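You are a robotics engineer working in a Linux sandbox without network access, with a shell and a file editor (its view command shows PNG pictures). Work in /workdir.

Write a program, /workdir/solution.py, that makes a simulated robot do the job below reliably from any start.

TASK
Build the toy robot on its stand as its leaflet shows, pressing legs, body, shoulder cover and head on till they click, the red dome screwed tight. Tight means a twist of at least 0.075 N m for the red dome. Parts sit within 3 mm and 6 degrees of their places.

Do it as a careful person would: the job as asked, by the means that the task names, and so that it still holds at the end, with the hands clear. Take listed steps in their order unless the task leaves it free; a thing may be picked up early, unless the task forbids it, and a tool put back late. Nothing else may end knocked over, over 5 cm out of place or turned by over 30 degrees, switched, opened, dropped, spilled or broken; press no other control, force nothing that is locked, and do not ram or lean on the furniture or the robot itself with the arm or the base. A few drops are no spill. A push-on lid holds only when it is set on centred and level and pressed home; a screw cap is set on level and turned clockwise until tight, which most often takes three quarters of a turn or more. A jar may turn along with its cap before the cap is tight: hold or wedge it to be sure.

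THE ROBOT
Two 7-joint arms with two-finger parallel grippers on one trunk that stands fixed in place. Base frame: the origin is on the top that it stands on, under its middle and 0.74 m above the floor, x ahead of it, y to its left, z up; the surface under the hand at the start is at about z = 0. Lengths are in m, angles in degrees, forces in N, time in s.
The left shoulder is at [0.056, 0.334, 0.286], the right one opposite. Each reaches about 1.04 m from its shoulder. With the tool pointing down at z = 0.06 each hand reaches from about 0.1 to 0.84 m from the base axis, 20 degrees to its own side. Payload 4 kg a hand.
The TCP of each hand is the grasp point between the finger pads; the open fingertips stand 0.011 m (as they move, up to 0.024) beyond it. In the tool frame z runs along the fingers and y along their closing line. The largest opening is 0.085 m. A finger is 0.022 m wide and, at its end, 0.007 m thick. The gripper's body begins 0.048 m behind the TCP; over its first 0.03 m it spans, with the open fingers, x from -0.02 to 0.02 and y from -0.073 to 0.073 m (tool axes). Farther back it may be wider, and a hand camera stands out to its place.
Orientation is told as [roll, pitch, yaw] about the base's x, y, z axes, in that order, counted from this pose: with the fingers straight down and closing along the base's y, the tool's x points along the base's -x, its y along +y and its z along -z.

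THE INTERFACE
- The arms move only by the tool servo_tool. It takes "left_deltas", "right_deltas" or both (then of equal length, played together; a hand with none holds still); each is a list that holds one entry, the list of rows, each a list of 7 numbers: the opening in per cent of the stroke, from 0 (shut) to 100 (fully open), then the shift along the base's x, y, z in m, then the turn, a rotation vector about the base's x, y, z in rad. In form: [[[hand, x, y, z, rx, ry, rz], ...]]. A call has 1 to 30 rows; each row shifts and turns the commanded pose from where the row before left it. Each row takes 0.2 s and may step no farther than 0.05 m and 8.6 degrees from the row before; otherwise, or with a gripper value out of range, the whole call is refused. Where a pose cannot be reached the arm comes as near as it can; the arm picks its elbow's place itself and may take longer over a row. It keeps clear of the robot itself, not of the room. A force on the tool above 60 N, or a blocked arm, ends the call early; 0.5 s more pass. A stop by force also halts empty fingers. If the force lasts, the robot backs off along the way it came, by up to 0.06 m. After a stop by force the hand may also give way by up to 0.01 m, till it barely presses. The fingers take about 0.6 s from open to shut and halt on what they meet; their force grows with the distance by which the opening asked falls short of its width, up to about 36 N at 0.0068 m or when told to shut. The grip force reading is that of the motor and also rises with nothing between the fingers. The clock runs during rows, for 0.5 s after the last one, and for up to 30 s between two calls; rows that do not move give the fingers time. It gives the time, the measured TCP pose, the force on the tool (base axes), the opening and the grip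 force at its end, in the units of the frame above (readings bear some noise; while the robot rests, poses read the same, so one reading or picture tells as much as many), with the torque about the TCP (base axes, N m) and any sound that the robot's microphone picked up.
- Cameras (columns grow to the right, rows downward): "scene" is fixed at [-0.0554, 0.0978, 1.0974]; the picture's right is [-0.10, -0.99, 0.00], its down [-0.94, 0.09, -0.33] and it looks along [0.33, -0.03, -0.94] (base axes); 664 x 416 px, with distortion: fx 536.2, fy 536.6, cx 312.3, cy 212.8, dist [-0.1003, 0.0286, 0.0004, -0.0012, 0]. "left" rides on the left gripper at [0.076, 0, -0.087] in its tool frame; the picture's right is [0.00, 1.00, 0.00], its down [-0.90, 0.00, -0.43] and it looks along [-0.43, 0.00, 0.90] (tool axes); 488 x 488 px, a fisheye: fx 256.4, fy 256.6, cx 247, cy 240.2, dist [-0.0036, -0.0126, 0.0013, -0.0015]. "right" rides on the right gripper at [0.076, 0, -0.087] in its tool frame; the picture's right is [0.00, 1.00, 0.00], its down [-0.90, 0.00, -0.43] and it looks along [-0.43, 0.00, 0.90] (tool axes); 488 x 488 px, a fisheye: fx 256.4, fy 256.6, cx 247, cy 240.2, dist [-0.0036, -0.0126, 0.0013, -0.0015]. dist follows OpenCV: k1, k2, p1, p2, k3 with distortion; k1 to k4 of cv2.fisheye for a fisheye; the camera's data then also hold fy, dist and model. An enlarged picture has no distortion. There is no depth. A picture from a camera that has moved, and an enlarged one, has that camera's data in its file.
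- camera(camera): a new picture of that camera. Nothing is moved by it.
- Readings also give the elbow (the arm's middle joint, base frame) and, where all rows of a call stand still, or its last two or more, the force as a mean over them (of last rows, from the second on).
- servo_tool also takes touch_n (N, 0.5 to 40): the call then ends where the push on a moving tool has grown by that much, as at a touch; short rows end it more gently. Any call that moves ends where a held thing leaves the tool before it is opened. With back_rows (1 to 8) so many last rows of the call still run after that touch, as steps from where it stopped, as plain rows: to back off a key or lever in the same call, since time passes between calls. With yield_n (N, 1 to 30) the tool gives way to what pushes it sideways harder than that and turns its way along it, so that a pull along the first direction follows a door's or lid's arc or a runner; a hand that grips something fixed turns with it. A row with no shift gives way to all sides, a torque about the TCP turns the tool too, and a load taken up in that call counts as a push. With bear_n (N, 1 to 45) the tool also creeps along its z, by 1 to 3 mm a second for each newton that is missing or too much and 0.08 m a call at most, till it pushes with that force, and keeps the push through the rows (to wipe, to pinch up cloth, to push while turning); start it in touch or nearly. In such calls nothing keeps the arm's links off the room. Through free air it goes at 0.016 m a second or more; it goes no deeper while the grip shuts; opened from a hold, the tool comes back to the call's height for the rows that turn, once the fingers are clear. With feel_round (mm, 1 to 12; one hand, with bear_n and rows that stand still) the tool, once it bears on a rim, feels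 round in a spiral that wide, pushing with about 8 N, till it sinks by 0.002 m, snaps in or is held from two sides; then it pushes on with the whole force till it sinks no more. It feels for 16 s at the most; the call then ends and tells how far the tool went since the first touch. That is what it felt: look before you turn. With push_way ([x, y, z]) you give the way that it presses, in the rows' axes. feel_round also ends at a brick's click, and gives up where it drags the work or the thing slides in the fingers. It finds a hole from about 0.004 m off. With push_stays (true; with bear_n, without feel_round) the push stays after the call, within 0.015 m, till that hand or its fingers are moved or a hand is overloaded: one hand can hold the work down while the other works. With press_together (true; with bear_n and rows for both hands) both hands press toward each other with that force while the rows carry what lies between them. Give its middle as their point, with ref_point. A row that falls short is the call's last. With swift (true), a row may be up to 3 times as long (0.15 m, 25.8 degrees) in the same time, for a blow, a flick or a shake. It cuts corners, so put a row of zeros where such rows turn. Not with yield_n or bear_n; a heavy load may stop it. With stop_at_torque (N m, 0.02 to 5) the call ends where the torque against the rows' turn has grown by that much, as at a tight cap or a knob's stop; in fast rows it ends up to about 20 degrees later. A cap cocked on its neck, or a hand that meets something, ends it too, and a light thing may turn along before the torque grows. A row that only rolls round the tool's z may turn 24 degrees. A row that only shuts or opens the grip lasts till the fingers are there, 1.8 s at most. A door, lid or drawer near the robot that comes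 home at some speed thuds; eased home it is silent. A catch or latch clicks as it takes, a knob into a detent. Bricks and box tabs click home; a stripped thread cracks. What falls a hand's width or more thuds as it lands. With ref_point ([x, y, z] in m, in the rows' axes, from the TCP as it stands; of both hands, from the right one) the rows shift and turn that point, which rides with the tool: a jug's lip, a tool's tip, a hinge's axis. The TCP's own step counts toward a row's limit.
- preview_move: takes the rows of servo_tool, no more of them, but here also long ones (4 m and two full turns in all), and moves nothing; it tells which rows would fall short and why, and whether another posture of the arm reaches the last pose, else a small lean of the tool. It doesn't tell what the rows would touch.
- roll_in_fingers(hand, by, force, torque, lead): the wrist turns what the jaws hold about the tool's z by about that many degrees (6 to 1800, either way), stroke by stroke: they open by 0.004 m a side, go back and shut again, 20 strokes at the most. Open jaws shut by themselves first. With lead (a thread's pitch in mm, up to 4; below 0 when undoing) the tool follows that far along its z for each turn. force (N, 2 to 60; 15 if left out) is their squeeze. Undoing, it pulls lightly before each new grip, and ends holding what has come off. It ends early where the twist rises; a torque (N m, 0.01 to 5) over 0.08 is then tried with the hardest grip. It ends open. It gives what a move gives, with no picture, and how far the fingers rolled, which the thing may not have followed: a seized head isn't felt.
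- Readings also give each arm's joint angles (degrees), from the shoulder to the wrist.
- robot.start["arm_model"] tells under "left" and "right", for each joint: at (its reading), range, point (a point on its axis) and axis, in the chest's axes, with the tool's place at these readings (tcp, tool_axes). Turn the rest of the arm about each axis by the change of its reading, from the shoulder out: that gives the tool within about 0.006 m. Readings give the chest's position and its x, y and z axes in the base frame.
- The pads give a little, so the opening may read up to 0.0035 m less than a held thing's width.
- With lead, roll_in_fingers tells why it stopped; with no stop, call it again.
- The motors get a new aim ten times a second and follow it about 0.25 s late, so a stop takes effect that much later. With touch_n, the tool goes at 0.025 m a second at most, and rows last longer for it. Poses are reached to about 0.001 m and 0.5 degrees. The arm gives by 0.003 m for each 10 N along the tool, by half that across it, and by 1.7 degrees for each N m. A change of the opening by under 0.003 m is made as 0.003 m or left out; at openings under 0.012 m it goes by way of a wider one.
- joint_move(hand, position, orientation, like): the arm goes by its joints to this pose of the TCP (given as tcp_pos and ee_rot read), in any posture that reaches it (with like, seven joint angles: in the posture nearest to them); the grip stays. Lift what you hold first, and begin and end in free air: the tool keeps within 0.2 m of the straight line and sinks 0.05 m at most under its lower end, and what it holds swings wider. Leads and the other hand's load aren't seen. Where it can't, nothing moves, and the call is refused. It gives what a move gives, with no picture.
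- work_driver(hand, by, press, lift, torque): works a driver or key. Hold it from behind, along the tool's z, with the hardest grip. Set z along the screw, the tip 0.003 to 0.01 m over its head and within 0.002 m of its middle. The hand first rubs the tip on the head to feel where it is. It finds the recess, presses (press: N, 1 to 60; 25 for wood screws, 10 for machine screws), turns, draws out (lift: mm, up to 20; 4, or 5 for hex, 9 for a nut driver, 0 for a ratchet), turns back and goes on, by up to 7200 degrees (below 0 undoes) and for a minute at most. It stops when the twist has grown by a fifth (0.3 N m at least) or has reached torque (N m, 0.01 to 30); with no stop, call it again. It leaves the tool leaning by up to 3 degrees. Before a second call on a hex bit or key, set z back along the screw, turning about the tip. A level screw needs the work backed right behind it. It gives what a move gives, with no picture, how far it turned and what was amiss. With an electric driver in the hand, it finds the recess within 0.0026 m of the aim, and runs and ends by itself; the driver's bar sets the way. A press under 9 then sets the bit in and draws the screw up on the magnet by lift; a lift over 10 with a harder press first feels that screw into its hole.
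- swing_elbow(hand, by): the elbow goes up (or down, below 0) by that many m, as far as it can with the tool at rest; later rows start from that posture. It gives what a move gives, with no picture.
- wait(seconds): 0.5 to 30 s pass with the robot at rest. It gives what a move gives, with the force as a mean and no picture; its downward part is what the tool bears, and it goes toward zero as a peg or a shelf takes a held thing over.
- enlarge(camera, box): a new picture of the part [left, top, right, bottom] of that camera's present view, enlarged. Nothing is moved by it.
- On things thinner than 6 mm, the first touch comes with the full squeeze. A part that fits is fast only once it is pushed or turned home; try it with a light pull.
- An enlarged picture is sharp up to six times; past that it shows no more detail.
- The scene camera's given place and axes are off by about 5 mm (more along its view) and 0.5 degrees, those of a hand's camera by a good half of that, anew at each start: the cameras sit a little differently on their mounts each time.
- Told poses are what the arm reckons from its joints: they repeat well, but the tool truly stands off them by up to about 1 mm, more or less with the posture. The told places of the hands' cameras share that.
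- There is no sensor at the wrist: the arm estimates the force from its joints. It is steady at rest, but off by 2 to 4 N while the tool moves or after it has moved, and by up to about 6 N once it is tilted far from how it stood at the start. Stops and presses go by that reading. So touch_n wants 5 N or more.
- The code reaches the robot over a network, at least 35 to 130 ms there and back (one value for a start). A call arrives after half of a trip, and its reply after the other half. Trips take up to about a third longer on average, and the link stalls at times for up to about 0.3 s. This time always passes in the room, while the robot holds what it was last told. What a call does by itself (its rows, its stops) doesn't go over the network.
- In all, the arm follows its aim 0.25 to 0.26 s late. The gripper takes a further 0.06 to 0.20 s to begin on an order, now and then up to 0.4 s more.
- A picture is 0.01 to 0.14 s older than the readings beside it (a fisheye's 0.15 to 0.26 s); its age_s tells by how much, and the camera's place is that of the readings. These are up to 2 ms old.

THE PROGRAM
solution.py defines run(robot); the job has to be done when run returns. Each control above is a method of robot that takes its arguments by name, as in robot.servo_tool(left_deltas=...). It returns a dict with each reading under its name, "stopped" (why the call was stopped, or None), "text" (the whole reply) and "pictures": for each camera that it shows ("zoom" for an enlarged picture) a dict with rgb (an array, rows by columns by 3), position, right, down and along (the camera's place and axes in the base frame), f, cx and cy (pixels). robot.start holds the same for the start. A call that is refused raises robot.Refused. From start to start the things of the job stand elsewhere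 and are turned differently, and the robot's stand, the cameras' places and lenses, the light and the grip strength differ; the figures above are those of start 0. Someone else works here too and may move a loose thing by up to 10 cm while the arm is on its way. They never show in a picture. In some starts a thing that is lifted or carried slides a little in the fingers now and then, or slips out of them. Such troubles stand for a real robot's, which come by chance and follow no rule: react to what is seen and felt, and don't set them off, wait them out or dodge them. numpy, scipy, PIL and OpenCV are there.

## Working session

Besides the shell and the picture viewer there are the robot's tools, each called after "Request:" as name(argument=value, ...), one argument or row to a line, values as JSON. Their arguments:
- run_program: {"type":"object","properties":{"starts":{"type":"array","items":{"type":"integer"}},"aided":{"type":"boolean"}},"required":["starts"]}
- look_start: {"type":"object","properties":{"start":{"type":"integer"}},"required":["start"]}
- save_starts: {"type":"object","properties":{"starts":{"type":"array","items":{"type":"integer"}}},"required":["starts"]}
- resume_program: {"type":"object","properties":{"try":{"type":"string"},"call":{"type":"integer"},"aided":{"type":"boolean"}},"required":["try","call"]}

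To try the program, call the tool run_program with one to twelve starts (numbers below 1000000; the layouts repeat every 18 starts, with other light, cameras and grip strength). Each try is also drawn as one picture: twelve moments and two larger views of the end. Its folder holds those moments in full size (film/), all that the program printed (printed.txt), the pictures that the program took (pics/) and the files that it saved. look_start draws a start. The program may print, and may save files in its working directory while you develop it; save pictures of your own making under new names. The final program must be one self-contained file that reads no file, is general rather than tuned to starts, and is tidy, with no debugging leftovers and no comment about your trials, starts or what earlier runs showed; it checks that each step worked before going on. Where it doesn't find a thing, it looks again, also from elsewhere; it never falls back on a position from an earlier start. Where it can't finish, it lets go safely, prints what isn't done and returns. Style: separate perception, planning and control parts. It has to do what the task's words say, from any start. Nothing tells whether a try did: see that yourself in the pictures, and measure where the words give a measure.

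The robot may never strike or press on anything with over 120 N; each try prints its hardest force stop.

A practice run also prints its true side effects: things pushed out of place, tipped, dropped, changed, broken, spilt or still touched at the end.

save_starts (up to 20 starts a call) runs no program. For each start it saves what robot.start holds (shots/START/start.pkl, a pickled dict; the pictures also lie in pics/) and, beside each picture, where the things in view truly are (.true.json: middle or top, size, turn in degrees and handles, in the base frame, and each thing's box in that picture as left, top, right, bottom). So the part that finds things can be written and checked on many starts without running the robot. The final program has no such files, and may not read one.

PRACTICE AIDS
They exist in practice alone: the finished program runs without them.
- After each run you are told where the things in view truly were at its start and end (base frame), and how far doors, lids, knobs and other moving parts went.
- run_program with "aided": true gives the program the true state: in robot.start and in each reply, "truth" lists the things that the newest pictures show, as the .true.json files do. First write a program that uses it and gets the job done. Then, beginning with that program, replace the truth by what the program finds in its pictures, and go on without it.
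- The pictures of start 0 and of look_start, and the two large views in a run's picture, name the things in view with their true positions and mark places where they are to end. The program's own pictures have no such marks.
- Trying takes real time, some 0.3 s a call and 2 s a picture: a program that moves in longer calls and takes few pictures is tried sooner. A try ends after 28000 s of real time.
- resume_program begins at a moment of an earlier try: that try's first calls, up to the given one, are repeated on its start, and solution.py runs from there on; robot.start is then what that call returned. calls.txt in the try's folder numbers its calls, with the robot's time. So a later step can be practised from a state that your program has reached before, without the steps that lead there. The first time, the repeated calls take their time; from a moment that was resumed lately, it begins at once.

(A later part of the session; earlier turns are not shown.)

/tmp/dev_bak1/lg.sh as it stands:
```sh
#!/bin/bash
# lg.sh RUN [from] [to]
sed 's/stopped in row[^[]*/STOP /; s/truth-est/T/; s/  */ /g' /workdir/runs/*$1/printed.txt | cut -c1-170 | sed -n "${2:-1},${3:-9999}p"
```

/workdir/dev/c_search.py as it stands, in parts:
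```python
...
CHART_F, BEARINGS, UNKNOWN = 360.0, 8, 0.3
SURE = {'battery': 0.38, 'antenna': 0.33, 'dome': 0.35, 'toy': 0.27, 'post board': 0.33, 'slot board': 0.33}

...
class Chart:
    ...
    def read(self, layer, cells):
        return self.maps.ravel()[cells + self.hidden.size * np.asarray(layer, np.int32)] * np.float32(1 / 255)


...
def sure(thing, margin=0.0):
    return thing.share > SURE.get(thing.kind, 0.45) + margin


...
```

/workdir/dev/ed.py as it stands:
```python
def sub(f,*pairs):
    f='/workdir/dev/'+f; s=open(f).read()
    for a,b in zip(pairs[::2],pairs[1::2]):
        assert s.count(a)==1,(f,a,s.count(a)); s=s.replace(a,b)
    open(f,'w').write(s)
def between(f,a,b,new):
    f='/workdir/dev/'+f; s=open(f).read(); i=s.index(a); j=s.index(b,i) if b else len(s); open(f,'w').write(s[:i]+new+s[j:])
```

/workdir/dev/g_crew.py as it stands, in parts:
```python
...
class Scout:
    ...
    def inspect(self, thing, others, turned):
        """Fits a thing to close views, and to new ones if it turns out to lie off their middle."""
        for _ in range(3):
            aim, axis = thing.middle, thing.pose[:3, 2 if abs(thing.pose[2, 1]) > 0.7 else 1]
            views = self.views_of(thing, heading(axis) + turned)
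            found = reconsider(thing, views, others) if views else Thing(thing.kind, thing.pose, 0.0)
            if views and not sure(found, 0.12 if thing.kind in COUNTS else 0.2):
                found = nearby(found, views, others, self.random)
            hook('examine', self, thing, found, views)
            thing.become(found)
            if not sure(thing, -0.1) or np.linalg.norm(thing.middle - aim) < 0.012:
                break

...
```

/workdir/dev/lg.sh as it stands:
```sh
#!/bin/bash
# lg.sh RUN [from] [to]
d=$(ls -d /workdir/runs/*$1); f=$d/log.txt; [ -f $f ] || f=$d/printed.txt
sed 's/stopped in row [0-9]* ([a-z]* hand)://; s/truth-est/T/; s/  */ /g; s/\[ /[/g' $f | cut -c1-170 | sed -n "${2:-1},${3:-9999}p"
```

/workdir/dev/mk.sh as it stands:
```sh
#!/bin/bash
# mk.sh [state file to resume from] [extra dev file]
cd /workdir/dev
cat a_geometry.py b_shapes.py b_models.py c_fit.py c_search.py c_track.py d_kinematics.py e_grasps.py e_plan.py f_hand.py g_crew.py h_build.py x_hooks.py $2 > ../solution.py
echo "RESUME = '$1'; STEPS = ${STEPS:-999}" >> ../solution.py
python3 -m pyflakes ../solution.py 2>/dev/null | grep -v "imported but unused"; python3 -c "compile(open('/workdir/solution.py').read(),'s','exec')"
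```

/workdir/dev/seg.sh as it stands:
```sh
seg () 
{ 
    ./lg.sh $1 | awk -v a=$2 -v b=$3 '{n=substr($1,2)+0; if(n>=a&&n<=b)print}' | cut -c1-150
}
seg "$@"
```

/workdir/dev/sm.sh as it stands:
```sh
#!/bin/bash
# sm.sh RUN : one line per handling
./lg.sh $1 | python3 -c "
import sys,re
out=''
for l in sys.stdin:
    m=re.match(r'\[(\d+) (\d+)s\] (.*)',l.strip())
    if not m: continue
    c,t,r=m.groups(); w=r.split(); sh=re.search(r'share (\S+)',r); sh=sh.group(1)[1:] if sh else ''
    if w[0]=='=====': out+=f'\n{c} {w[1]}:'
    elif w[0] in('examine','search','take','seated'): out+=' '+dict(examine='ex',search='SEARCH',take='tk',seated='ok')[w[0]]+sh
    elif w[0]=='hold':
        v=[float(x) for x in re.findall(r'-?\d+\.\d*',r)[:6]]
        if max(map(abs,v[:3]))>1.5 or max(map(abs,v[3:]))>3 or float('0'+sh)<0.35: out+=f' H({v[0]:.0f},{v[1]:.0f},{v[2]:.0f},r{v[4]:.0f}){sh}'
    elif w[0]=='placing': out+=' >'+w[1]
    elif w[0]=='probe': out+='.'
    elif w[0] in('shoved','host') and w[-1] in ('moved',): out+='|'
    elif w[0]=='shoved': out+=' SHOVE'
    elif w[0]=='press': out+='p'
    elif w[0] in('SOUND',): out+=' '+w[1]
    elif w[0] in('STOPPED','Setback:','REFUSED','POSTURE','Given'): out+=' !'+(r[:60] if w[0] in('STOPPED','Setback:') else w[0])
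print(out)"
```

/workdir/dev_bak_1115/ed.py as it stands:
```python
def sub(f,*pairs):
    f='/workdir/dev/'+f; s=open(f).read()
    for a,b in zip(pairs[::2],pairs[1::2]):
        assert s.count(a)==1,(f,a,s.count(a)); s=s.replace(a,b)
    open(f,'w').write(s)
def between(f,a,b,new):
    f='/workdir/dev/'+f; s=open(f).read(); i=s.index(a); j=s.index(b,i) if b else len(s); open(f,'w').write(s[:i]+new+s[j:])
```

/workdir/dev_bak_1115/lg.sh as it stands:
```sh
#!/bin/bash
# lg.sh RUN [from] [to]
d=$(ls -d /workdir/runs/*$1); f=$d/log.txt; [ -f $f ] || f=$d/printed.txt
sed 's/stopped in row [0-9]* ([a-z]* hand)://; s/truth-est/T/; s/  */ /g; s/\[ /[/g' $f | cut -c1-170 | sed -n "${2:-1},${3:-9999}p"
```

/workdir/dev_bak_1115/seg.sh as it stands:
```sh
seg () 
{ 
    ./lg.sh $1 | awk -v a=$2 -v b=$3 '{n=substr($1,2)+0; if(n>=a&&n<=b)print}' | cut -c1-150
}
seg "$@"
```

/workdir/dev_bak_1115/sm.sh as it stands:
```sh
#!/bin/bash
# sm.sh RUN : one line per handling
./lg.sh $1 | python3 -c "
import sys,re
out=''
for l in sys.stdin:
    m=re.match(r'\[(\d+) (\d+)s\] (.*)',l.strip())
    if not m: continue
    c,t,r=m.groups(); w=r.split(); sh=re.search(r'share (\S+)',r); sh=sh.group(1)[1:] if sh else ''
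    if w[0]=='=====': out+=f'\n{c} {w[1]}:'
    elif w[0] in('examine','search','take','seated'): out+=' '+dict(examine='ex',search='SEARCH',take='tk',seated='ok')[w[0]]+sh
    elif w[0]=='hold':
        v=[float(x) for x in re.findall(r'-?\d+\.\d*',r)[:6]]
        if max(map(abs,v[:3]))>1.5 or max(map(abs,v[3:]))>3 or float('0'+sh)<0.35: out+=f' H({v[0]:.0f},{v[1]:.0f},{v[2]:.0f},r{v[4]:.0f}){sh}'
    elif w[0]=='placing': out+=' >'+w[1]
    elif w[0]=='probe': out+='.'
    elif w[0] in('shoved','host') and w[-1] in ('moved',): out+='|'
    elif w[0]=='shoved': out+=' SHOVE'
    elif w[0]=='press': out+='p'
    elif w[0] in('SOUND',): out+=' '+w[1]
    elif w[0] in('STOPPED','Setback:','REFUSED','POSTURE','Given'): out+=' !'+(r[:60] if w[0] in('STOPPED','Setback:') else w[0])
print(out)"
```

Request:
run_program(
  starts=[246,247,248,249,250,251,252,253,254],
  aided=true,
)

```text
start 246: the program ran to its end; ended at 2852 s after 1943 calls; force stops 0; side effects: none; picture: runs/048_start246/film.png
truly, at the start (base frame, m): robot stand middle [0.362, 0.55, 0.009], turned -152.0 degrees; robot foot middle [0.284, 0.698, 0.021], turned -35.0 degrees; robot foot middle [0.183, 0.795, 0.017], turned -51.0 degrees; robot hip block middle [0.384, 0.712, 0.023], turned 109.0 degrees; green battery middle [0.46, 0.798, 0.025], turned 53.0 degrees; green battery middle [0.289, 0.754, 0.034], turned 116.0 degrees; robot chest panel middle [0.218, 0.956, 0.006], turned 26.0 degrees; robot arm middle [0.442, 0.161, 0.013], turned 126.0 degrees; robot arm middle [0.329, 0.276, 0.02], turned 53.0 degrees; robot collar middle [0.217, 0.269, 0.014], turned -111.0 degrees; robot antenna middle [0.41, 0.375, 0.037], turned -90.0 degrees; robot antenna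 middle [0.375, 0.305, 0.037], turned -90.0 degrees; robot leg middle [0.456, 0.715, 0.015], turned 0.0 degrees; robot leg middle [0.326, 0.797, 0.02], turned 18.0 degrees; robot body middle [0.458, 0.905, 0.033], turned 39.0 degrees; robot shoulder cover middle [0.199, 0.412, 0.028], turned 58.0 degrees
truly, at the end (base frame, m): robot stand middle [0.362, 0.55, 0.009], turned -152.0 degrees; robot foot middle [0.385, 0.561, 0.024], turned -153.0 degrees; robot foot middle [0.34, 0.538, 0.024], turned -152.0 degrees; robot hip block middle [0.366, 0.542, 0.09], turned 27.0 degrees; green battery middle [0.355, 0.528, 0.145], turned -179.0 degrees; green battery middle [0.385, 0.544, 0.145], turned 134.0 degrees; robot chest panel middle [0.351, 0.573, 0.129], turned -152.0 degrees; robot arm middle [0.414, 0.567, 0.117], turned 28.0 degrees; robot arm middle [0.319, 0.517, 0.117], turned -152.0 degrees; robot collar middle [0.367, 0.541, 0.181], turned 10.0 degrees; robot antenna middle [0.385, 0.552, 0.24], turned -103.0 degrees; robot antenna middle [0.347, 0.531, 0.24], turned 17.0 degrees; robot leg middle [0.389, 0.554, 0.056], turned 117.0 degrees; robot leg middle [0.344, 0.531, 0.056], turned 118.0 degrees; robot body middle [0.365, 0.545, 0.129], turned -152.0 degrees; robot shoulder cover middle [0.366, 0.542, 0.177], turned -153.0 degrees
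Setback: the body slid in the fingers
Setback: the cover slid in the fingers
Setback: the arm slipped out of the fingers
Setback: the arm slid in the fingers
END cpu 267 foot(-0,1,-0 t0 y-1) foot(0,0,-0 t0 y0) leg(-1,1,-0 t0 y-1) leg(-0,0,-0 t0 y0) hip(0,1,-0 t0 y-1) body(-0,1,-0 t0 y0) battery(-1,1,-0 t0) battery(0,1,-0 t0) panel(-1,1,-0 t2 y0) cover(0,1,-0 t0 y-1) arm(1,1,-0 t3 y0) arm(-2,1,-0 t2 y0) collar(-0,2,-0 t0) antenna(0,1,-0 t1) antenna(0,2,-0 t1)

start 247: the program ran to its end; ended at 2534 s after 1626 calls; force stops 0; side effects: none; picture: runs/048_start247/film.png
truly, at the start (base frame, m): robot stand middle [0.285, 0.05, 0.009], turned -90.0 degrees; robot foot middle [0.253, 0.177, 0.021], turned -28.0 degrees; robot foot middle [0.223, 0.254, 0.021], turned 127.0 degrees; robot hip block middle [0.4, 0.158, 0.022], turned 116.0 degrees; green battery middle [0.344, 0.361, 0.034], turned 115.0 degrees; green battery middle [0.303, 0.187, 0.034], turned 14.0 degrees; robot chest panel middle [0.219, 0.458, 0.006], turned 56.0 degrees; robot arm middle [0.308, -0.215, 0.02], turned -126.0 degrees; robot arm middle [0.435, -0.322, 0.018], turned -42.0 degrees; robot collar middle [0.455, -0.214, 0.01], turned 21.0 degrees; robot antenna middle [0.41, -0.125, 0.037], turned -90.0 degrees; robot antenna middle [0.375, -0.195, 0.037], turned -90.0 degrees; robot leg middle [0.306, 0.268, 0.02], turned 60.0 degrees; robot leg middle [0.407, 0.275, 0.02], turned 127.0 degrees; robot body middle [0.447, 0.433, 0.033], turned 78.0 degrees; robot shoulder cover middle [0.244, -0.079, 0.03], turned 156.0 degrees
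truly, at the end (base frame, m): robot stand middle [0.285, 0.05, 0.009], turned -90.0 degrees; robot foot middle [0.285, 0.076, 0.024], turned -90.0 degrees; robot foot middle [0.285, 0.025, 0.024], turned -90.0 degrees; robot hip block middle [0.293, 0.051, 0.09], turned -90.0 degrees; green battery middle [0.3, 0.034, 0.145], turned 128.0 degrees; green battery middle [0.3, 0.068, 0.145], turned 80.0 degrees; robot chest panel middle [0.258, 0.05, 0.129], turned -90.0 degrees; robot arm middle [0.294, -0.004, 0.117], turned -86.0 degrees; robot arm middle [0.293, 0.105, 0.117], turned 90.0 degrees; robot collar middle [0.293, 0.052, 0.181], turned -137.0 degrees; robot antenna middle [0.294, 0.071, 0.24], turned -47.0 degrees; robot antenna middle [0.293, 0.029, 0.24], turned -121.0 degrees; robot leg middle [0.293, 0.025, 0.056], turned 0.0 degrees; robot leg middle [0.293, 0.076, 0.056], turned 0.0 degrees; robot body middle [0.29, 0.051, 0.129], turned -90.0 degrees; robot shoulder cover middle [0.293, 0.051, 0.177], turned -90.0 degrees
END cpu 255 foot(-1,0,0 t0 y0) foot(0,0,0 t0 y0) leg(0,-0,0 t0 y0) leg(-1,0,0 t0 y0) hip(-1,0,-0 t0 y0) body(-1,0,0 t0 y0) battery(-1,0,-0 t0) battery(-1,0,-0 t0) panel(-0,-0,0 t2 y0) cover(-1,0,-0 t0 y0) arm(-1,1,0 t1 y4) arm(0,-0,0 t3 y0) collar(-2,0,-0 t0) antenna(1,1,-0 t1) antenna(-1,0,-0 t1)

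start 248: the program ran to its end; ended at 2493 s after 1584 calls; force stops 0; side effects: none; picture: runs/048_start248/film.png
truly, at the start (base frame, m): robot stand middle [0.229, -0.01, 0.009], turned -24.0 degrees; robot foot middle [0.19, 0.109, 0.021], turned 96.0 degrees; robot foot middle [0.408, 0.327, 0.012], turned -175.0 degrees; robot hip block middle [0.395, 0.164, 0.022], turned -33.0 degrees; green battery middle [0.216, 0.224, 0.034], turned -38.0 degrees; green battery middle [0.173, 0.215, 0.034], turned 95.0 degrees; robot chest panel middle [0.229, 0.337, 0.019], turned 156.0 degrees; robot arm middle [0.188, -0.284, 0.02], turned 20.0 degrees; robot arm middle [0.34, -0.422, 0.011], turned 124.0 degrees; robot collar middle [0.289, -0.15, 0.014], turned 41.0 degrees; robot antenna middle [0.36, -0.175, 0.037], turned -90.0 degrees; robot antenna middle [0.325, -0.245, 0.037], turned -90.0 degrees; robot leg middle [0.296, 0.156, 0.02], turned -178.0 degrees; robot leg middle [0.413, 0.081, 0.011], turned -65.0 degrees; robot body middle [0.337, 0.292, 0.044], turned -89.0 degrees; robot shoulder cover middle [0.198, -0.146, 0.03], turned -1.0 degrees
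truly, at the end (base frame, m): robot stand middle [0.229, -0.01, 0.009], turned -24.0 degrees; robot foot middle [0.251, -0.021, 0.024], turned -24.0 degrees; robot foot middle [0.206, 0.0, 0.024], turned -24.0 degrees; robot hip block middle [0.231, -0.003, 0.09], turned 156.0 degrees; green battery middle [0.25, -0.004, 0.145], turned 176.0 degrees; green battery middle [0.218, 0.01, 0.145], turned 156.0 degrees; robot chest panel middle [0.217, -0.035, 0.129], turned -24.0 degrees; robot arm middle [0.281, -0.025, 0.117], turned -22.0 degrees; robot arm middle [0.182, 0.019, 0.117], turned 156.0 degrees; robot collar middle [0.231, -0.003, 0.181], turned 66.0 degrees; robot antenna middle [0.252, -0.013, 0.24], turned -111.0 degrees; robot antenna middle [0.212, 0.005, 0.24], turned -117.0 degrees; robot leg middle [0.209, 0.008, 0.056], turned -24.0 degrees; robot leg middle [0.255, -0.013, 0.056], turned -24.0 degrees; robot body middle [0.23, -0.006, 0.129], turned -24.0 degrees; robot shoulder cover middle [0.231, -0.003, 0.177], turned -24.0 degrees
Setback: the dome lies another way than it seemed
END cpu 236 foot(-0,-1,-0 t0 y0) foot(-0,-0,-0 t0 y0) leg(-1,0,-0 t0 y0) leg(-0,-0,-0 t0 y0) hip(-1,-1,-0 t0 y0) body(-1,-1,-0 t0 y0) battery(-1,-1,-0 t0) battery(-1,-1,-0 t0) panel(-1,-1,-0 t2 y0) cover(-1,-1,-0 t0 y0) arm(-2,-1,-0 t2 y2) arm(0,-1,-0 t3 y0) collar(-1,-1,-0 t0) antenna(1,-1,-0 t1) antenna(0,-1,-0 t1)

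start 249: the program ran to its end; ended at 2268 s after 1454 calls; force stops 0; side effects: none; picture: runs/048_start249/film.png
truly, at the start (base frame, m): robot stand middle [0.228, 0.537, 0.009], turned 12.0 degrees; robot foot middle [0.172, 0.707, 0.012], turned 62.0 degrees; robot foot middle [0.273, 0.763, 0.021], turned 40.0 degrees; robot hip block middle [0.45, 0.675, 0.02], turned -83.0 degrees; green battery middle [0.288, 0.819, 0.034], turned 153.0 degrees; green battery middle [0.301, 0.886, 0.034], turned -67.0 degrees; robot chest panel middle [0.158, 0.893, 0.009], turned -29.0 degrees; robot arm middle [0.278, 0.302, 0.02], turned -22.0 degrees; robot arm middle [0.415, 0.264, 0.02], turned 93.0 degrees; robot collar middle [0.199, 0.18, 0.005], turned -101.0 degrees; robot antenna middle [0.423, 0.382, 0.037], turned -89.0 degrees; robot antenna middle [0.389, 0.311, 0.037], turned -89.0 degrees; robot leg middle [0.334, 0.703, 0.042], turned -90.0 degrees; robot leg middle [0.21, 0.82, 0.02], turned 175.0 degrees; robot body middle [0.449, 0.879, 0.034], turned -60.0 degrees; robot shoulder cover middle [0.229, 0.392, 0.03], turned 93.0 degrees
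truly, at the end (base frame, m): robot stand middle [0.228, 0.537, 0.009], turned 12.0 degrees; robot foot middle [0.203, 0.533, 0.024], turned 11.0 degrees; robot foot middle [0.252, 0.542, 0.024], turned 11.0 degrees; robot hip block middle [0.225, 0.545, 0.09], turned -169.0 degrees; green battery middle [0.24, 0.556, 0.145], turned 115.0 degrees; green battery middle [0.206, 0.548, 0.145], turned 116.0 degrees; robot chest panel middle [0.232, 0.511, 0.129], turned 11.0 degrees; robot arm middle [0.278, 0.556, 0.117], turned 12.0 degrees; robot arm middle [0.172, 0.535, 0.117], turned -169.0 degrees; robot collar middle [0.224, 0.545, 0.181], turned -80.0 degrees; robot antenna middle [0.203, 0.542, 0.24], turned -26.0 degrees; robot leg middle [0.25, 0.55, 0.056], turned -79.0 degrees; robot leg middle [0.201, 0.54, 0.056], turned 102.0 degrees; robot body middle [0.225, 0.542, 0.129], turned 11.0 degrees; robot shoulder cover middle [0.225, 0.545, 0.177], turned 11.0 degrees; robot head middle [0.225, 0.545, 0.21], turned 11.0 degrees
END cpu 201 foot(-0,1,0 t0 y-1) foot(-0,-0,0 t0 y-1) leg(-1,0,0 t0 y-1) leg(-1,1,0 t0 y0) hip(-1,0,0 t0 y-1) body(-2,1,0 t0 y-1) battery(-2,1,0 t0) battery(-2,0,0 t0) panel(-1,0,0 t2 y-1) cover(-1,0,0 t0 y-1) arm(-2,0,0 t2 y0) arm(0,2,0 t3 y-1) collar(-2,1,0 t0) antenna(-2,1,0 t0) antenna(-2,2,0 t0)

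start 250: the program ran to its end; ended at 2829 s after 1731 calls; force stops 0; side effects: none; picture: runs/048_start250/film.png
truly, at the start (base frame, m): robot stand middle [0.299, 0.517, 0.009], turned 171.0 degrees; robot foot middle [0.142, 0.648, 0.018], turned 54.0 degrees; robot foot middle [0.214, 0.744, 0.021], turned -72.0 degrees; robot hip block middle [0.387, 0.674, 0.023], turned 16.0 degrees; green battery middle [0.346, 0.735, 0.034], turned -156.0 degrees; green battery middle [0.414, 0.789, 0.025], turned 160.0 degrees; robot chest panel middle [0.107, 0.829, 0.009], turned -117.0 degrees; robot arm middle [0.172, 0.231, 0.017], turned -66.0 degrees; robot arm middle [0.285, 0.321, 0.02], turned 137.0 degrees; robot collar middle [0.136, 0.137, 0.005], turned -169.0 degrees; robot antenna middle [0.373, 0.323, 0.037], turned -91.0 degrees; robot antenna middle [0.337, 0.253, 0.037], turned -91.0 degrees; robot leg middle [0.313, 0.642, 0.02], turned -70.0 degrees; robot leg middle [0.274, 0.77, 0.02], turned 0.0 degrees; robot body middle [0.391, 0.901, 0.029], turned 153.0 degrees; robot shoulder cover middle [0.203, 0.36, 0.03], turned -61.0 degrees
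truly, at the end (base frame, m): robot stand middle [0.299, 0.517, 0.009], turned 171.0 degrees; robot foot middle [0.274, 0.521, 0.024], turned 171.0 degrees; robot foot middle [0.323, 0.513, 0.024], turned 171.0 degrees; robot hip block middle [0.298, 0.51, 0.09], turned -8.0 degrees; green battery middle [0.315, 0.5, 0.145], turned -50.0 degrees; green battery middle [0.28, 0.506, 0.145], turned 11.0 degrees; robot chest panel middle [0.303, 0.544, 0.129], turned 172.0 degrees; robot arm middle [0.244, 0.517, 0.117], turned 173.0 degrees; robot arm middle [0.352, 0.502, 0.117], turned -8.0 degrees; robot collar middle [0.299, 0.509, 0.181], turned -38.0 degrees; robot antenna middle [0.277, 0.513, 0.24], turned -41.0 degrees; robot antenna middle [0.319, 0.506, 0.24], turned -28.0 degrees; robot leg middle [0.322, 0.505, 0.056], turned 81.0 degrees; robot leg middle [0.273, 0.513, 0.056], turned 82.0 degrees; robot body middle [0.298, 0.513, 0.129], turned 172.0 degrees; robot shoulder cover middle [0.298, 0.51, 0.177], turned 172.0 degrees
END cpu 252 foot(0,-0,0 t0 y0) foot(1,0,0 t0 y0) leg(0,0,0 t0 y0) leg(0,0,0 t0 y1) hip(-0,-1,-0 t0 y1) body(0,-1,0 t0 y1) battery(-1,-1,-0 t0) battery(-0,-1,-0 t0) panel(0,-1,0 t2 y1) cover(-0,-1,-0 t0 y1) arm(-1,1,0 t2 y2) arm(1,-1,0 t2 y1) collar(-1,-0,-0 t0) antenna(-1,-1,-0 t0) antenna(0,-0,-0 t0)

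start 251: the program ran to its end; ended at 2543 s after 1600 calls; force stops 0; side effects: none; picture: runs/048_start251/film.png
truly, at the start (base frame, m): robot stand middle [0.226, 0.021, 0.009], turned 96.0 degrees; robot foot middle [0.2, 0.145, 0.021], turned -90.0 degrees; robot foot middle [0.146, 0.201, 0.018], turned 108.0 degrees; robot hip block middle [0.323, 0.219, 0.023], turned -53.0 degrees; green battery middle [0.262, 0.279, 0.034], turned -15.0 degrees; green battery middle [0.206, 0.215, 0.034], turned -60.0 degrees; robot chest panel middle [0.236, 0.315, 0.018], turned 13.0 degrees; robot arm middle [0.249, -0.298, 0.02], turned -13.0 degrees; robot arm middle [0.262, -0.225, 0.02], turned -41.0 degrees; robot collar middle [0.342, -0.12, 0.014], turned -71.0 degrees; robot antenna middle [0.36, -0.175, 0.037], turned -90.0 degrees; robot antenna middle [0.325, -0.245, 0.037], turned -90.0 degrees; robot leg middle [0.136, 0.267, 0.012], turned -161.0 degrees; robot leg middle [0.408, 0.162, 0.011], turned -11.0 degrees; robot body middle [0.4, 0.337, 0.034], turned 126.0 degrees; robot shoulder cover middle [0.212, -0.11, 0.03], turned 111.0 degrees
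truly, at the end (base frame, m): robot stand middle [0.226, 0.021, 0.009], turned 96.0 degrees; robot foot middle [0.224, 0.046, 0.024], turned 96.0 degrees; robot foot middle [0.228, -0.004, 0.024], turned 96.0 degrees; robot hip block middle [0.218, 0.021, 0.09], turned -84.0 degrees; green battery middle [0.21, 0.037, 0.145], turned 136.0 degrees; green battery middle [0.213, 0.002, 0.145], turned -51.0 degrees; robot chest panel middle [0.253, 0.024, 0.129], turned 96.0 degrees; robot arm middle [0.224, -0.033, 0.117], turned -84.0 degrees; robot arm middle [0.212, 0.075, 0.117], turned 98.0 degrees; robot collar middle [0.218, 0.021, 0.181], turned -91.0 degrees; robot antenna middle [0.216, 0.042, 0.24], turned 8.0 degrees; robot antenna middle [0.22, 0.0, 0.24], turned -56.0 degrees; robot leg middle [0.216, 0.045, 0.056], turned 6.0 degrees; robot leg middle [0.22, -0.005, 0.056], turned 7.0 degrees; robot body middle [0.221, 0.021, 0.129], turned 96.0 degrees; robot shoulder cover middle [0.218, 0.021, 0.177], turned 96.0 degrees
END cpu 240 foot(0,-1,0 t0 y0) foot(-0,1,0 t0 y0) leg(-0,-1,0 t0 y0) leg(-0,1,0 t0 y1) hip(1,-0,-0 t0 y0) body(1,-0,0 t0 y0) battery(0,-1,-0 t0) battery(-0,-0,-0 t0) panel(0,-1,0 t2 y0) cover(1,-0,-0 t0 y0) arm(2,-0,0 t3 y0) arm(-0,0,0 t1 y2) collar(1,-0,-0 t0) antenna(0,-0,-0 t0) antenna(1,0,-0 t0)

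start 252: the program ran to its end; ended at 3067 s after 1996 calls; force stops 0; side effects: none; picture: runs/048_start252/film.png
truly, at the start (base frame, m): robot stand middle [0.259, 0.104, 0.009], turned -91.0 degrees; robot foot middle [0.194, 0.225, 0.018], turned -91.0 degrees; robot foot middle [0.305, 0.355, 0.021], turned 111.0 degrees; robot hip block middle [0.389, 0.227, 0.023], turned -87.0 degrees; green battery middle [0.464, 0.215, 0.025], turned -154.0 degrees; green battery middle [0.212, 0.322, 0.034], turned 119.0 degrees; robot chest panel middle [0.251, 0.517, 0.009], turned -172.0 degrees; robot arm middle [0.33, -0.204, 0.02], turned -85.0 degrees; robot arm middle [0.433, -0.328, 0.013], turned 111.0 degrees; robot collar middle [0.187, -0.258, 0.005], turned -131.0 degrees; robot antenna middle [0.418, -0.087, 0.037], turned -87.0 degrees; robot antenna middle [0.387, -0.159, 0.037], turned -87.0 degrees; robot leg middle [0.287, 0.299, 0.02], turned 11.0 degrees; robot leg middle [0.335, 0.5, 0.012], turned 62.0 degrees; robot body middle [0.453, 0.392, 0.03], turned -108.0 degrees; robot shoulder cover middle [0.189, -0.034, 0.025], turned -88.0 degrees
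truly, at the end (base frame, m): robot stand middle [0.259, 0.104, 0.009], turned -91.0 degrees; robot foot middle [0.258, 0.079, 0.024], turned -91.0 degrees; robot foot middle [0.259, 0.129, 0.024], turned -91.0 degrees; robot hip block middle [0.266, 0.103, 0.09], turned -92.0 degrees; green battery middle [0.272, 0.085, 0.145], turned 174.0 degrees; green battery middle [0.273, 0.12, 0.145], turned -81.0 degrees; robot chest panel middle [0.231, 0.104, 0.129], turned -92.0 degrees; robot arm middle [0.264, 0.049, 0.117], turned -92.0 degrees; robot arm middle [0.267, 0.157, 0.117], turned 88.0 degrees; robot collar middle [0.266, 0.103, 0.181], turned 58.0 degrees; robot antenna middle [0.267, 0.125, 0.24], turned -88.0 degrees; robot antenna middle [0.265, 0.082, 0.24], turned -93.0 degrees; robot leg middle [0.266, 0.078, 0.056], turned -92.0 degrees; robot leg middle [0.267, 0.129, 0.056], turned -1.0 degrees; robot body middle [0.263, 0.103, 0.129], turned -92.0 degrees; robot shoulder cover middle [0.266, 0.103, 0.177], turned -92.0 degrees
Setback: the panel does not go in
Setback: the arm slipped out of the fingers
END cpu 261 foot(0,-1,0 t0 y0) foot(0,-0,0 t0 y0) leg(1,-1,0 t0 y-1) leg(-0,-0,0 t0 y0) hip(1,-1,-0 t0 y-1) body(1,-1,0 t0 y-1) battery(1,-2,-0 t0) battery(1,-1,-0 t0) panel(0,-1,0 t2 y-1) cover(1,-1,-0 t0 y-1) arm(-0,-2,0 t3 y-1) arm(2,-1,0 t3 y-1) collar(1,-1,-0 t0) antenna(1,-0,-0 t0) antenna(0,-2,-0 t0)

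start 253: the program ran to its end; ended at 2466 s after 1576 calls; force stops 0; side effects: none; picture: runs/048_start253/film.png
truly, at the start (base frame, m): robot stand middle [0.332, 0.549, 0.009], turned -120.0 degrees; robot foot middle [0.145, 0.7, 0.012], turned 40.0 degrees; robot foot middle [0.215, 0.779, 0.021], turned -31.0 degrees; robot hip block middle [0.336, 0.802, 0.023], turned 5.0 degrees; green battery middle [0.32, 0.849, 0.034], turned -143.0 degrees; green battery middle [0.466, 0.807, 0.007], turned -90.0 degrees; robot chest panel middle [0.173, 0.898, 0.009], turned 177.0 degrees; robot arm middle [0.485, 0.399, 0.025], turned -169.0 degrees; robot arm middle [0.281, 0.237, 0.02], turned -160.0 degrees; robot collar middle [0.307, 0.271, 0.014], turned 8.0 degrees; robot antenna middle [0.41, 0.375, 0.037], turned -90.0 degrees; robot antenna middle [0.375, 0.305, 0.037], turned -90.0 degrees; robot leg middle [0.282, 0.733, 0.02], turned 139.0 degrees; robot leg middle [0.467, 0.729, 0.011], turned -9.0 degrees; robot body middle [0.402, 0.899, 0.037], turned 8.0 degrees; robot shoulder cover middle [0.201, 0.395, 0.029], turned 7.0 degrees
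truly, at the end (base frame, m): robot stand middle [0.332, 0.549, 0.009], turned -120.0 degrees; robot foot middle [0.319, 0.528, 0.024], turned -120.0 degrees; robot foot middle [0.344, 0.571, 0.024], turned -120.0 degrees; robot hip block middle [0.338, 0.546, 0.09], turned -120.0 degrees; green battery middle [0.354, 0.558, 0.145], turned 77.0 degrees; green battery middle [0.336, 0.528, 0.145], turned -43.0 degrees; robot chest panel middle [0.308, 0.563, 0.129], turned -120.0 degrees; robot arm middle [0.312, 0.499, 0.117], turned -119.0 degrees; robot arm middle [0.365, 0.593, 0.117], turned 61.0 degrees; robot collar middle [0.339, 0.546, 0.181], turned -13.0 degrees; robot antenna middle [0.349, 0.565, 0.24], turned 42.0 degrees; robot antenna middle [0.327, 0.527, 0.24], turned 107.0 degrees; robot leg middle [0.326, 0.524, 0.056], turned -30.0 degrees; robot leg middle [0.351, 0.567, 0.056], turned 59.0 degrees; robot body middle [0.336, 0.547, 0.129], turned -120.0 degrees; robot shoulder cover middle [0.338, 0.546, 0.177], turned -120.0 degrees
END cpu 223 foot(-0,-1,0 t0 y0) foot(-0,-1,0 t0 y0) leg(-0,-1,0 t0 y0) leg(-0,-1,0 t0 y-1) hip(-0,-1,-0 t0 y0) body(-0,-1,0 t0 y0) battery(-1,-0,-0 t0) battery(-1,-1,-0 t0) panel(-0,-1,0 t2 y0) cover(-0,-1,-0 t0 y0) arm(-2,-0,0 t2 y1) arm(1,-1,0 t2 y1) collar(-1,-0,-0 t0) antenna(-1,-1,-0 t0) antenna(-0,-1,-0 t0)

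start 254: the program ran to its end; ended at 3313 s after 2001 calls; force stops 0; side effects: none; picture: runs/048_start254/film.png
truly, at the start (base frame, m): robot stand middle [0.325, 0.54, 0.009], turned -99.0 degrees; robot foot middle [0.096, 0.675, 0.012], turned 174.0 degrees; robot foot middle [0.189, 0.734, 0.017], turned -60.0 degrees; robot hip block middle [0.445, 0.732, 0.022], turned -115.0 degrees; green battery middle [0.457, 0.915, 0.025], turned 13.0 degrees; green battery middle [0.263, 0.765, 0.034], turned -32.0 degrees; robot chest panel middle [0.223, 0.966, 0.009], turned 12.0 degrees; robot arm middle [0.233, 0.175, 0.017], turned -37.0 degrees; robot arm middle [0.391, 0.166, 0.016], turned -146.0 degrees; robot collar middle [0.325, 0.327, 0.014], turned 172.0 degrees; robot antenna middle [0.41, 0.375, 0.037], turned -90.0 degrees; robot antenna middle [0.375, 0.305, 0.037], turned -90.0 degrees; robot leg middle [0.306, 0.734, 0.02], turned 125.0 degrees; robot leg middle [0.461, 0.857, 0.011], turned -78.0 degrees; robot body middle [0.392, 0.86, 0.044], turned -90.0 degrees; robot shoulder cover middle [0.25, 0.385, 0.03], turned -90.0 degrees
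truly, at the end (base frame, m): robot stand middle [0.325, 0.54, 0.009], turned -100.0 degrees; robot foot middle [0.321, 0.515, 0.024], turned -99.0 degrees; robot foot middle [0.33, 0.565, 0.024], turned -100.0 degrees; robot hip block middle [0.333, 0.539, 0.09], turned -99.0 degrees; green battery middle [0.343, 0.555, 0.145], turned 151.0 degrees; robot chest panel middle [0.299, 0.544, 0.129], turned -99.0 degrees; robot arm middle [0.342, 0.592, 0.117], turned 81.0 degrees; robot arm middle [0.324, 0.485, 0.117], turned -99.0 degrees; robot collar middle [0.334, 0.539, 0.181], turned 95.0 degrees; robot antenna middle [0.337, 0.559, 0.24], turned 76.0 degrees; robot antenna middle [0.33, 0.517, 0.24], turned 139.0 degrees; robot leg middle [0.338, 0.563, 0.056], turned 80.0 degrees; robot body middle [0.33, 0.539, 0.129], turned -99.0 degrees; robot shoulder cover middle [0.333, 0.539, 0.177], turned -99.0 degrees; robot head middle [0.333, 0.539, 0.21], turned -100.0 degrees; red dome middle [0.333, 0.538, 0.238], turned -125.0 degrees
Setback: the arm slipped out of the fingers
Setback: the arm slid in the fingers
Setback: the arm slipped out of the fingers
Setback: the dome slipped out of the fingers
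Setback: the dome is no longer where it was
END cpu 302 foot(0,0,0 t0 y1) foot(-0,1,0 t0 y0) leg(0,1,0 t0 y0) leg(0,-1,0 t0 y0) hip(-0,0,-0 t0 y1) body(0,0,0 t0 y1) battery(0,0,-0 t0) battery(-0,0,-0 t0) panel(1,0,0 t2 y1) cover(-0,0,-0 t0 y1) arm(1,-0,0 t3 y1) arm(-1,1,0 t2 y1) collar(-1,1,-0 t0) antenna(1,1,-0 t1) antenna(0,1,-0 t1)
```

```bash
cd /workdir/dev; cat ends.py; python3 ends.py 048; for r in 246 247 248 249 250 251 252 253 254; do echo "== $r"; ./sm.sh 048_start$r | grep -E '!S|!G|\.\.\.\.\.|SEARCH|SHOVE|thud' | grep -v "dome:.*twist.*ok" | sed 's/ !REFUSED//g' | cut -c1-230; done
```

```text
"""ends.py RUNPREFIX : montage of the last zoom picture and the last film frame of each try"""
import sys,glob,cv2,numpy as np,re,os
ims=[]
for d in sorted(glob.glob(f'/workdir/runs/{sys.argv[1]}_*')):
    f=cv2.imread(sorted(glob.glob(d+'/film/*.png'))[-1])
    zs=sorted(glob.glob(d+'/pics/*zoom.png'),key=lambda p:int(os.path.basename(p).split('_')[0]))
    z=cv2.imread(zs[-1]); h=300
    im=np.hstack([cv2.resize(f,(int(f.shape[1]*h/f.shape[0]),h),interpolation=cv2.INTER_AREA)[:,90:390],cv2.resize(z,(h,h),interpolation=cv2.INTER_AREA)])
    cv2.putText(im,d.split('start')[-1],(4,20),0,0.7,(0,255,255),2); ims.append(im)
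while len(ims)%3: ims.append(0*ims[0])
cv2.imwrite('/workdir/pics/m.png',np.vstack([np.hstack(ims[k:k+3]) for k in range(0,len(ims),3)]))
print(f.shape,len(zs),zs[-1])
(400, 640, 3) 519 /workdir/runs/048_start254/pics/2069_zoom.png
== 246
316 leg: ex.72 tk.74 >foot H(2,-0,1,r1).97...... snapp ok.69
712 body: ex.68 tk.73 >hip H(-2,-0,5,r2).95 >table !Setback: the body slid in the fingers
1006 cover: ex.72 tk.62 >body H(5,0,4,r3).82 >table !Setback: the cover slid in the fingers
1155 arm: ex.68 tk.68 !STOPPED the held thing left the tool; the commanded pose is  !Setback: the arm slipped out of the fingers
1194 arm: SEARCH.69 ex.67 tk.68 >table H(-0,-0,3,r-3).93 >table !Setback: the arm slid in the fingers
== 247
375 leg: ex.03 SEARCH.69 ex.70 tk.69 >foot. snapp ok.75
== 248
1274 dome: ex.51 tk.40 !Setback: the dome lies another way than it seemed
== 249
== 250
== 251
== 252
752 panel: ex.71 tk.76 >body............ >table !Setback: the panel does not go in
1416 arm: ex.65 tk.64 !STOPPED the held thing left the tool; the commanded pose is  !Setback: the arm slipped out of the fingers
1460 arm: SEARCH.72 ex.70 tk.57 >post.
== 253
== 254
918 arm: ex.64 tk.66 thud !STOPPED stopped (left hand): the held thing left the tool; t !Setback: the arm slipped out of the fingers
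960 arm: SEARCH.67 ex.64 tk.67 >body. ok.70
1073 arm: ex.65 tk.65 >post H(-4,0,2,r-4).92 >table !Setback: the arm slid in the fingers
1121 arm: ex.68 tk.68 !STOPPED the held thing left the tool; the commanded pose is  !Setback: the arm slipped out of the fingers
1165 arm: SEARCH.68 ex.64 tk.66 >post.
1413 dome: ex.59 tk.61 thud !STOPPED stopped (right hand): the held thing left the tool;  !Setback: the dome slipped out of the fingers
1475 dome: SEARCH.27 ex.26 ex.29 ex.35 tk.11 !Setback: the dome is no longer where it was
1523 dome: ex.26 ex.24 SEARCH.40 ex.35 ex.33 ex.30 !POSTURE !POSTURE SEARCH.57 ex.63 tk.64 >table
```

View /workdir/pics/m.png

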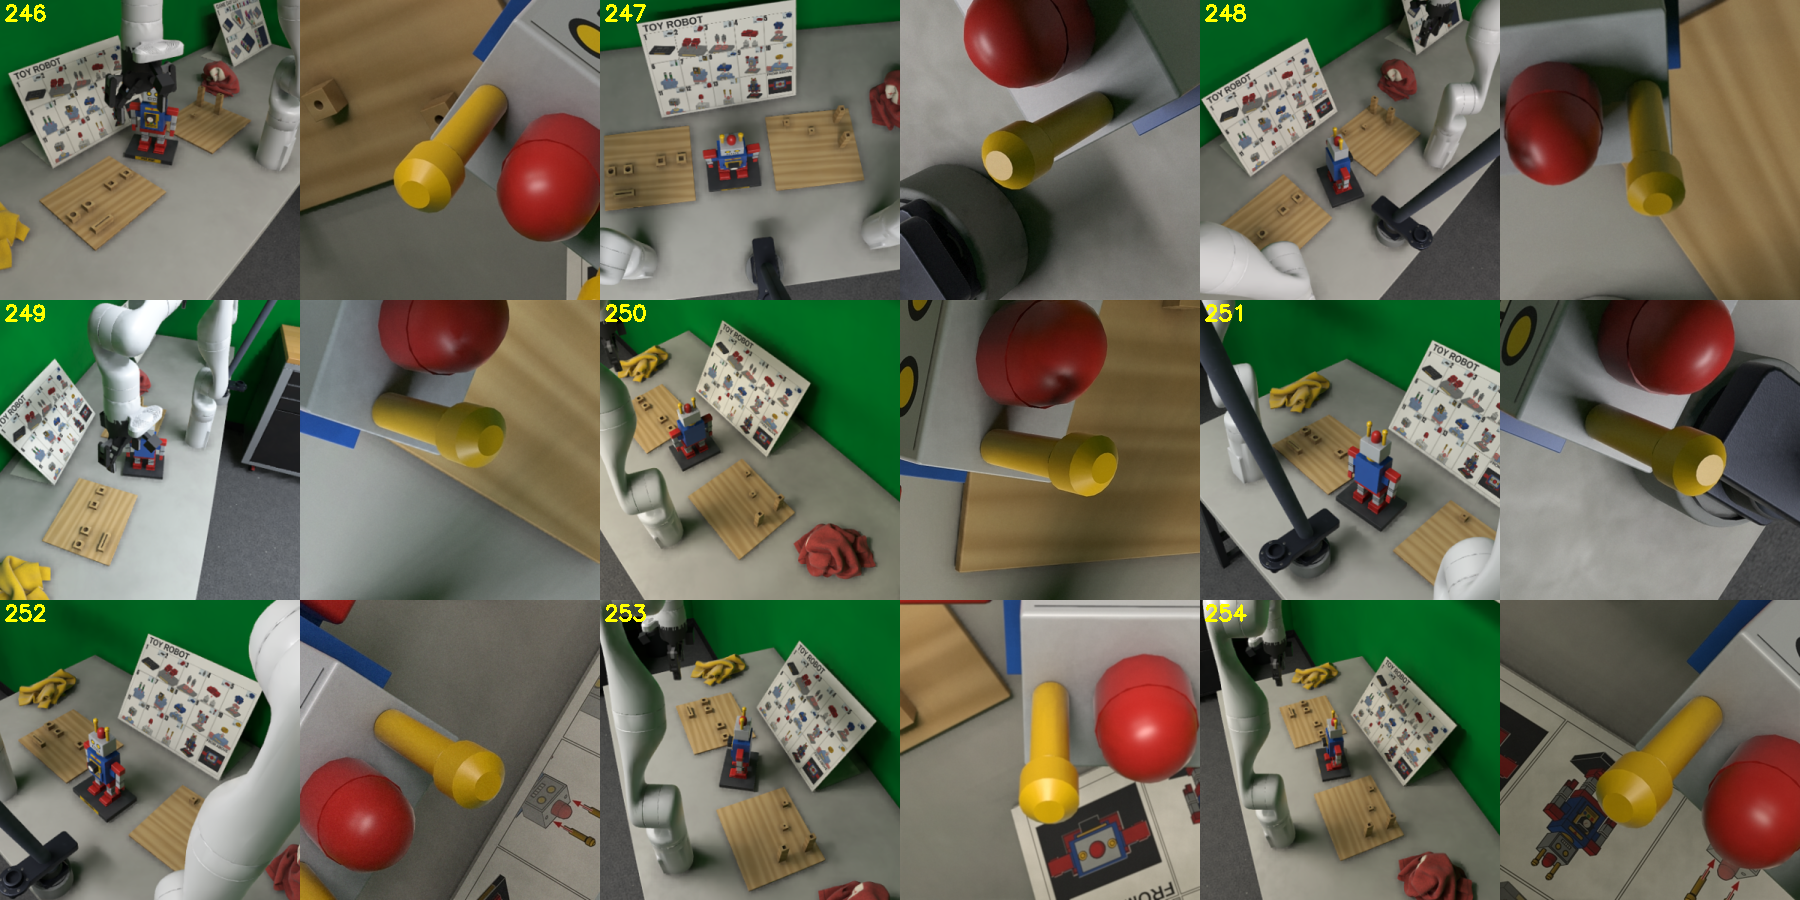

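```bash
cd /workdir/dev; ./seg.sh 048_start254 1440 1680 | grep -v "follow\|trace\|REFUSED" | cut -c1-135 | head -30
```

```text
[1440 2254s] gripped 0.0216 0.022 [-0.44 0.07 -0.13] [0.08 0.04 -0.06]
[1442 2255s] hold dome 166 [-0.01 0.36 -0.01] [-0. 0. -0.] share 0.54
[1444 2264s] SOUND thud
[1444 2264s] STOPPED stopped (right hand): the held thing left the tool; the commanded pose is now the measured one 0.0
[1444 2264s] Setback: the dome slipped out of the fingers
[1444 2264s] ===== dome cpu 216 rss 395 now 300
[1455 2292s] examine toy 167 2 [0.22 0.15 0. ] [0. 0. -0.03] share 0.45
[1465 2328s] seated arm 168 2 [-1.93 0.06 -0.86] [0.07 -0.01 -0.06] share 0.65 T [0.92 -0.09 0.46] tilt 3 yaw 81.0
[1475 2350s] seated arm 169 2 [-0.86 0.79 -0.6 ] [-0.03 -0.11 -1.14] share 0.64 T [0.7 0.63 -0.16] tilt 3 yaw -99.0
[1475 2350s] ===== dome cpu 231 rss 395 now 300
[1488 2379s] search dome 170 2 [156.99 -50.95 2.15] [-89.52 -52.68 -33.78] share 0.27
[1495 2396s] examine dome 171 2 [-12.94 -31.75 23.96] [-45.99 165.21 -15.74] share 0.26
[1503 2410s] examine dome 172 2 [7.81 -14.7 19.37] [72.42 -134.7 -46.44] share 0.29
[1511 2427s] examine dome 173 2 [10.88 23.9 36.49] [-100.74 22.04 125.76] share 0.35
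[1523 2448s] take dome 174 3 [0.42 -1.17 -1.13] [-0.14 0.12 -0.08] share 0.11 left tilt 31 w 22
[1523 2448s] Setback: the dome is no longer where it was
[1523 2448s] ===== dome cpu 241 rss 395 now 300
[1531 2465s] examine dome 175 2 [7.43 -9.79 -23.98] [85.32 58.21 -95.97] share 0.26
[1539 2476s] examine dome 176 2 [-18.99 -14.03 0.01] [-86.38 -36.63 120.99] share 0.24
[1551 2498s] search dome 177 2 [40.19 27.63 -48.2 ] [73.34 77.49 -17.12] share 0.40
[1560 2516s] examine dome 178 2 [18.06 27.47 25.95] [22.27 -110.59 16.24] share 0.35
[1568 2540s] examine dome 179 2 [-23.61 -18.45 -14.77] [-160.37 -16.51 7.39] share 0.33
[1577 2561s] examine dome 180 2 [-23.92 -24.73 18.75] [-21.35 157.97 64.57] share 0.30
[1629 2632s] POSTURE OFF [8. 0. 24. 115. -2. 58. 18.] [-16. 1. 0. 115. -2. 58. 18.]
[1630 2634s] POSTURE OFF [8. 0. 24. 115. -2. 58. 18.] [-16. 1. 0. 115. -2. 58. 18.]
[1655 2650s] search dome 181 11 [-127.05 343.54 -31.55] [-62.8 -81.25 -90.32] share 0.57
[1666 2673s] examine dome 182 2 [0.51 0.09 -0.1 ] [-165.12 -48.74 -1.17] share 0.63
```

```bash
cd /workdir/dev; python3 dv.py 048_start254 170,173,177,178,182 5 300
```

```text
(no output)
```

View /workdir/pics/m.png

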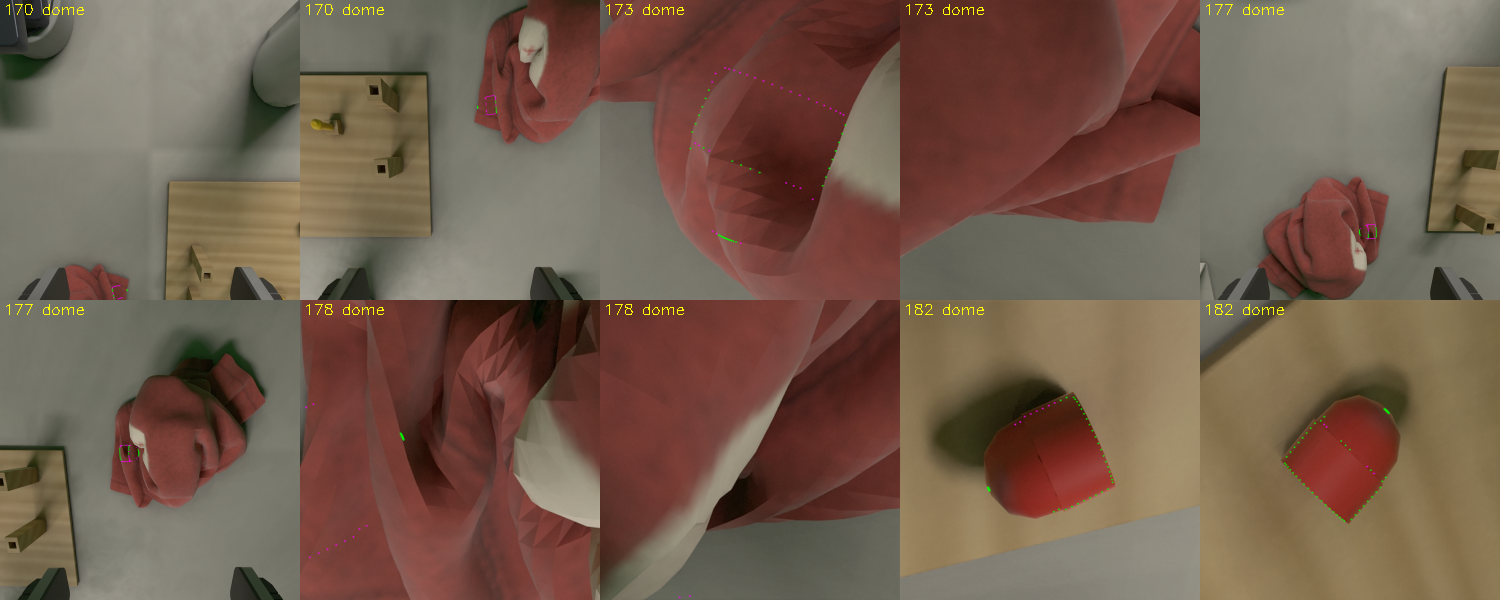

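```bash
cd /workdir/dev; grep -h "\] survey" /workdir/runs/04*/log.txt | grep -o "dome:[0-9]*" | cut -c6- | sort -n | tr '\n' ' '; echo; cat > e1.py <<'EOF'
exec(open('ed.py').read())
sub('c_search.py',"'dome': 0.35,","'dome': 0.4,")
sub('g_crew.py',"not sure(thing, -0.1) or","not sure(thing, -0.07) or")
EOF
python3 e1.py; ./mk.sh
```

```text
46 49 49 50 52 52 53 53 53 54 54 54 55 56 56 56 56 56 57 57 58 58 58 58 58 58 58 59 59 59 60 60 60 61 62 65 66 66 
```

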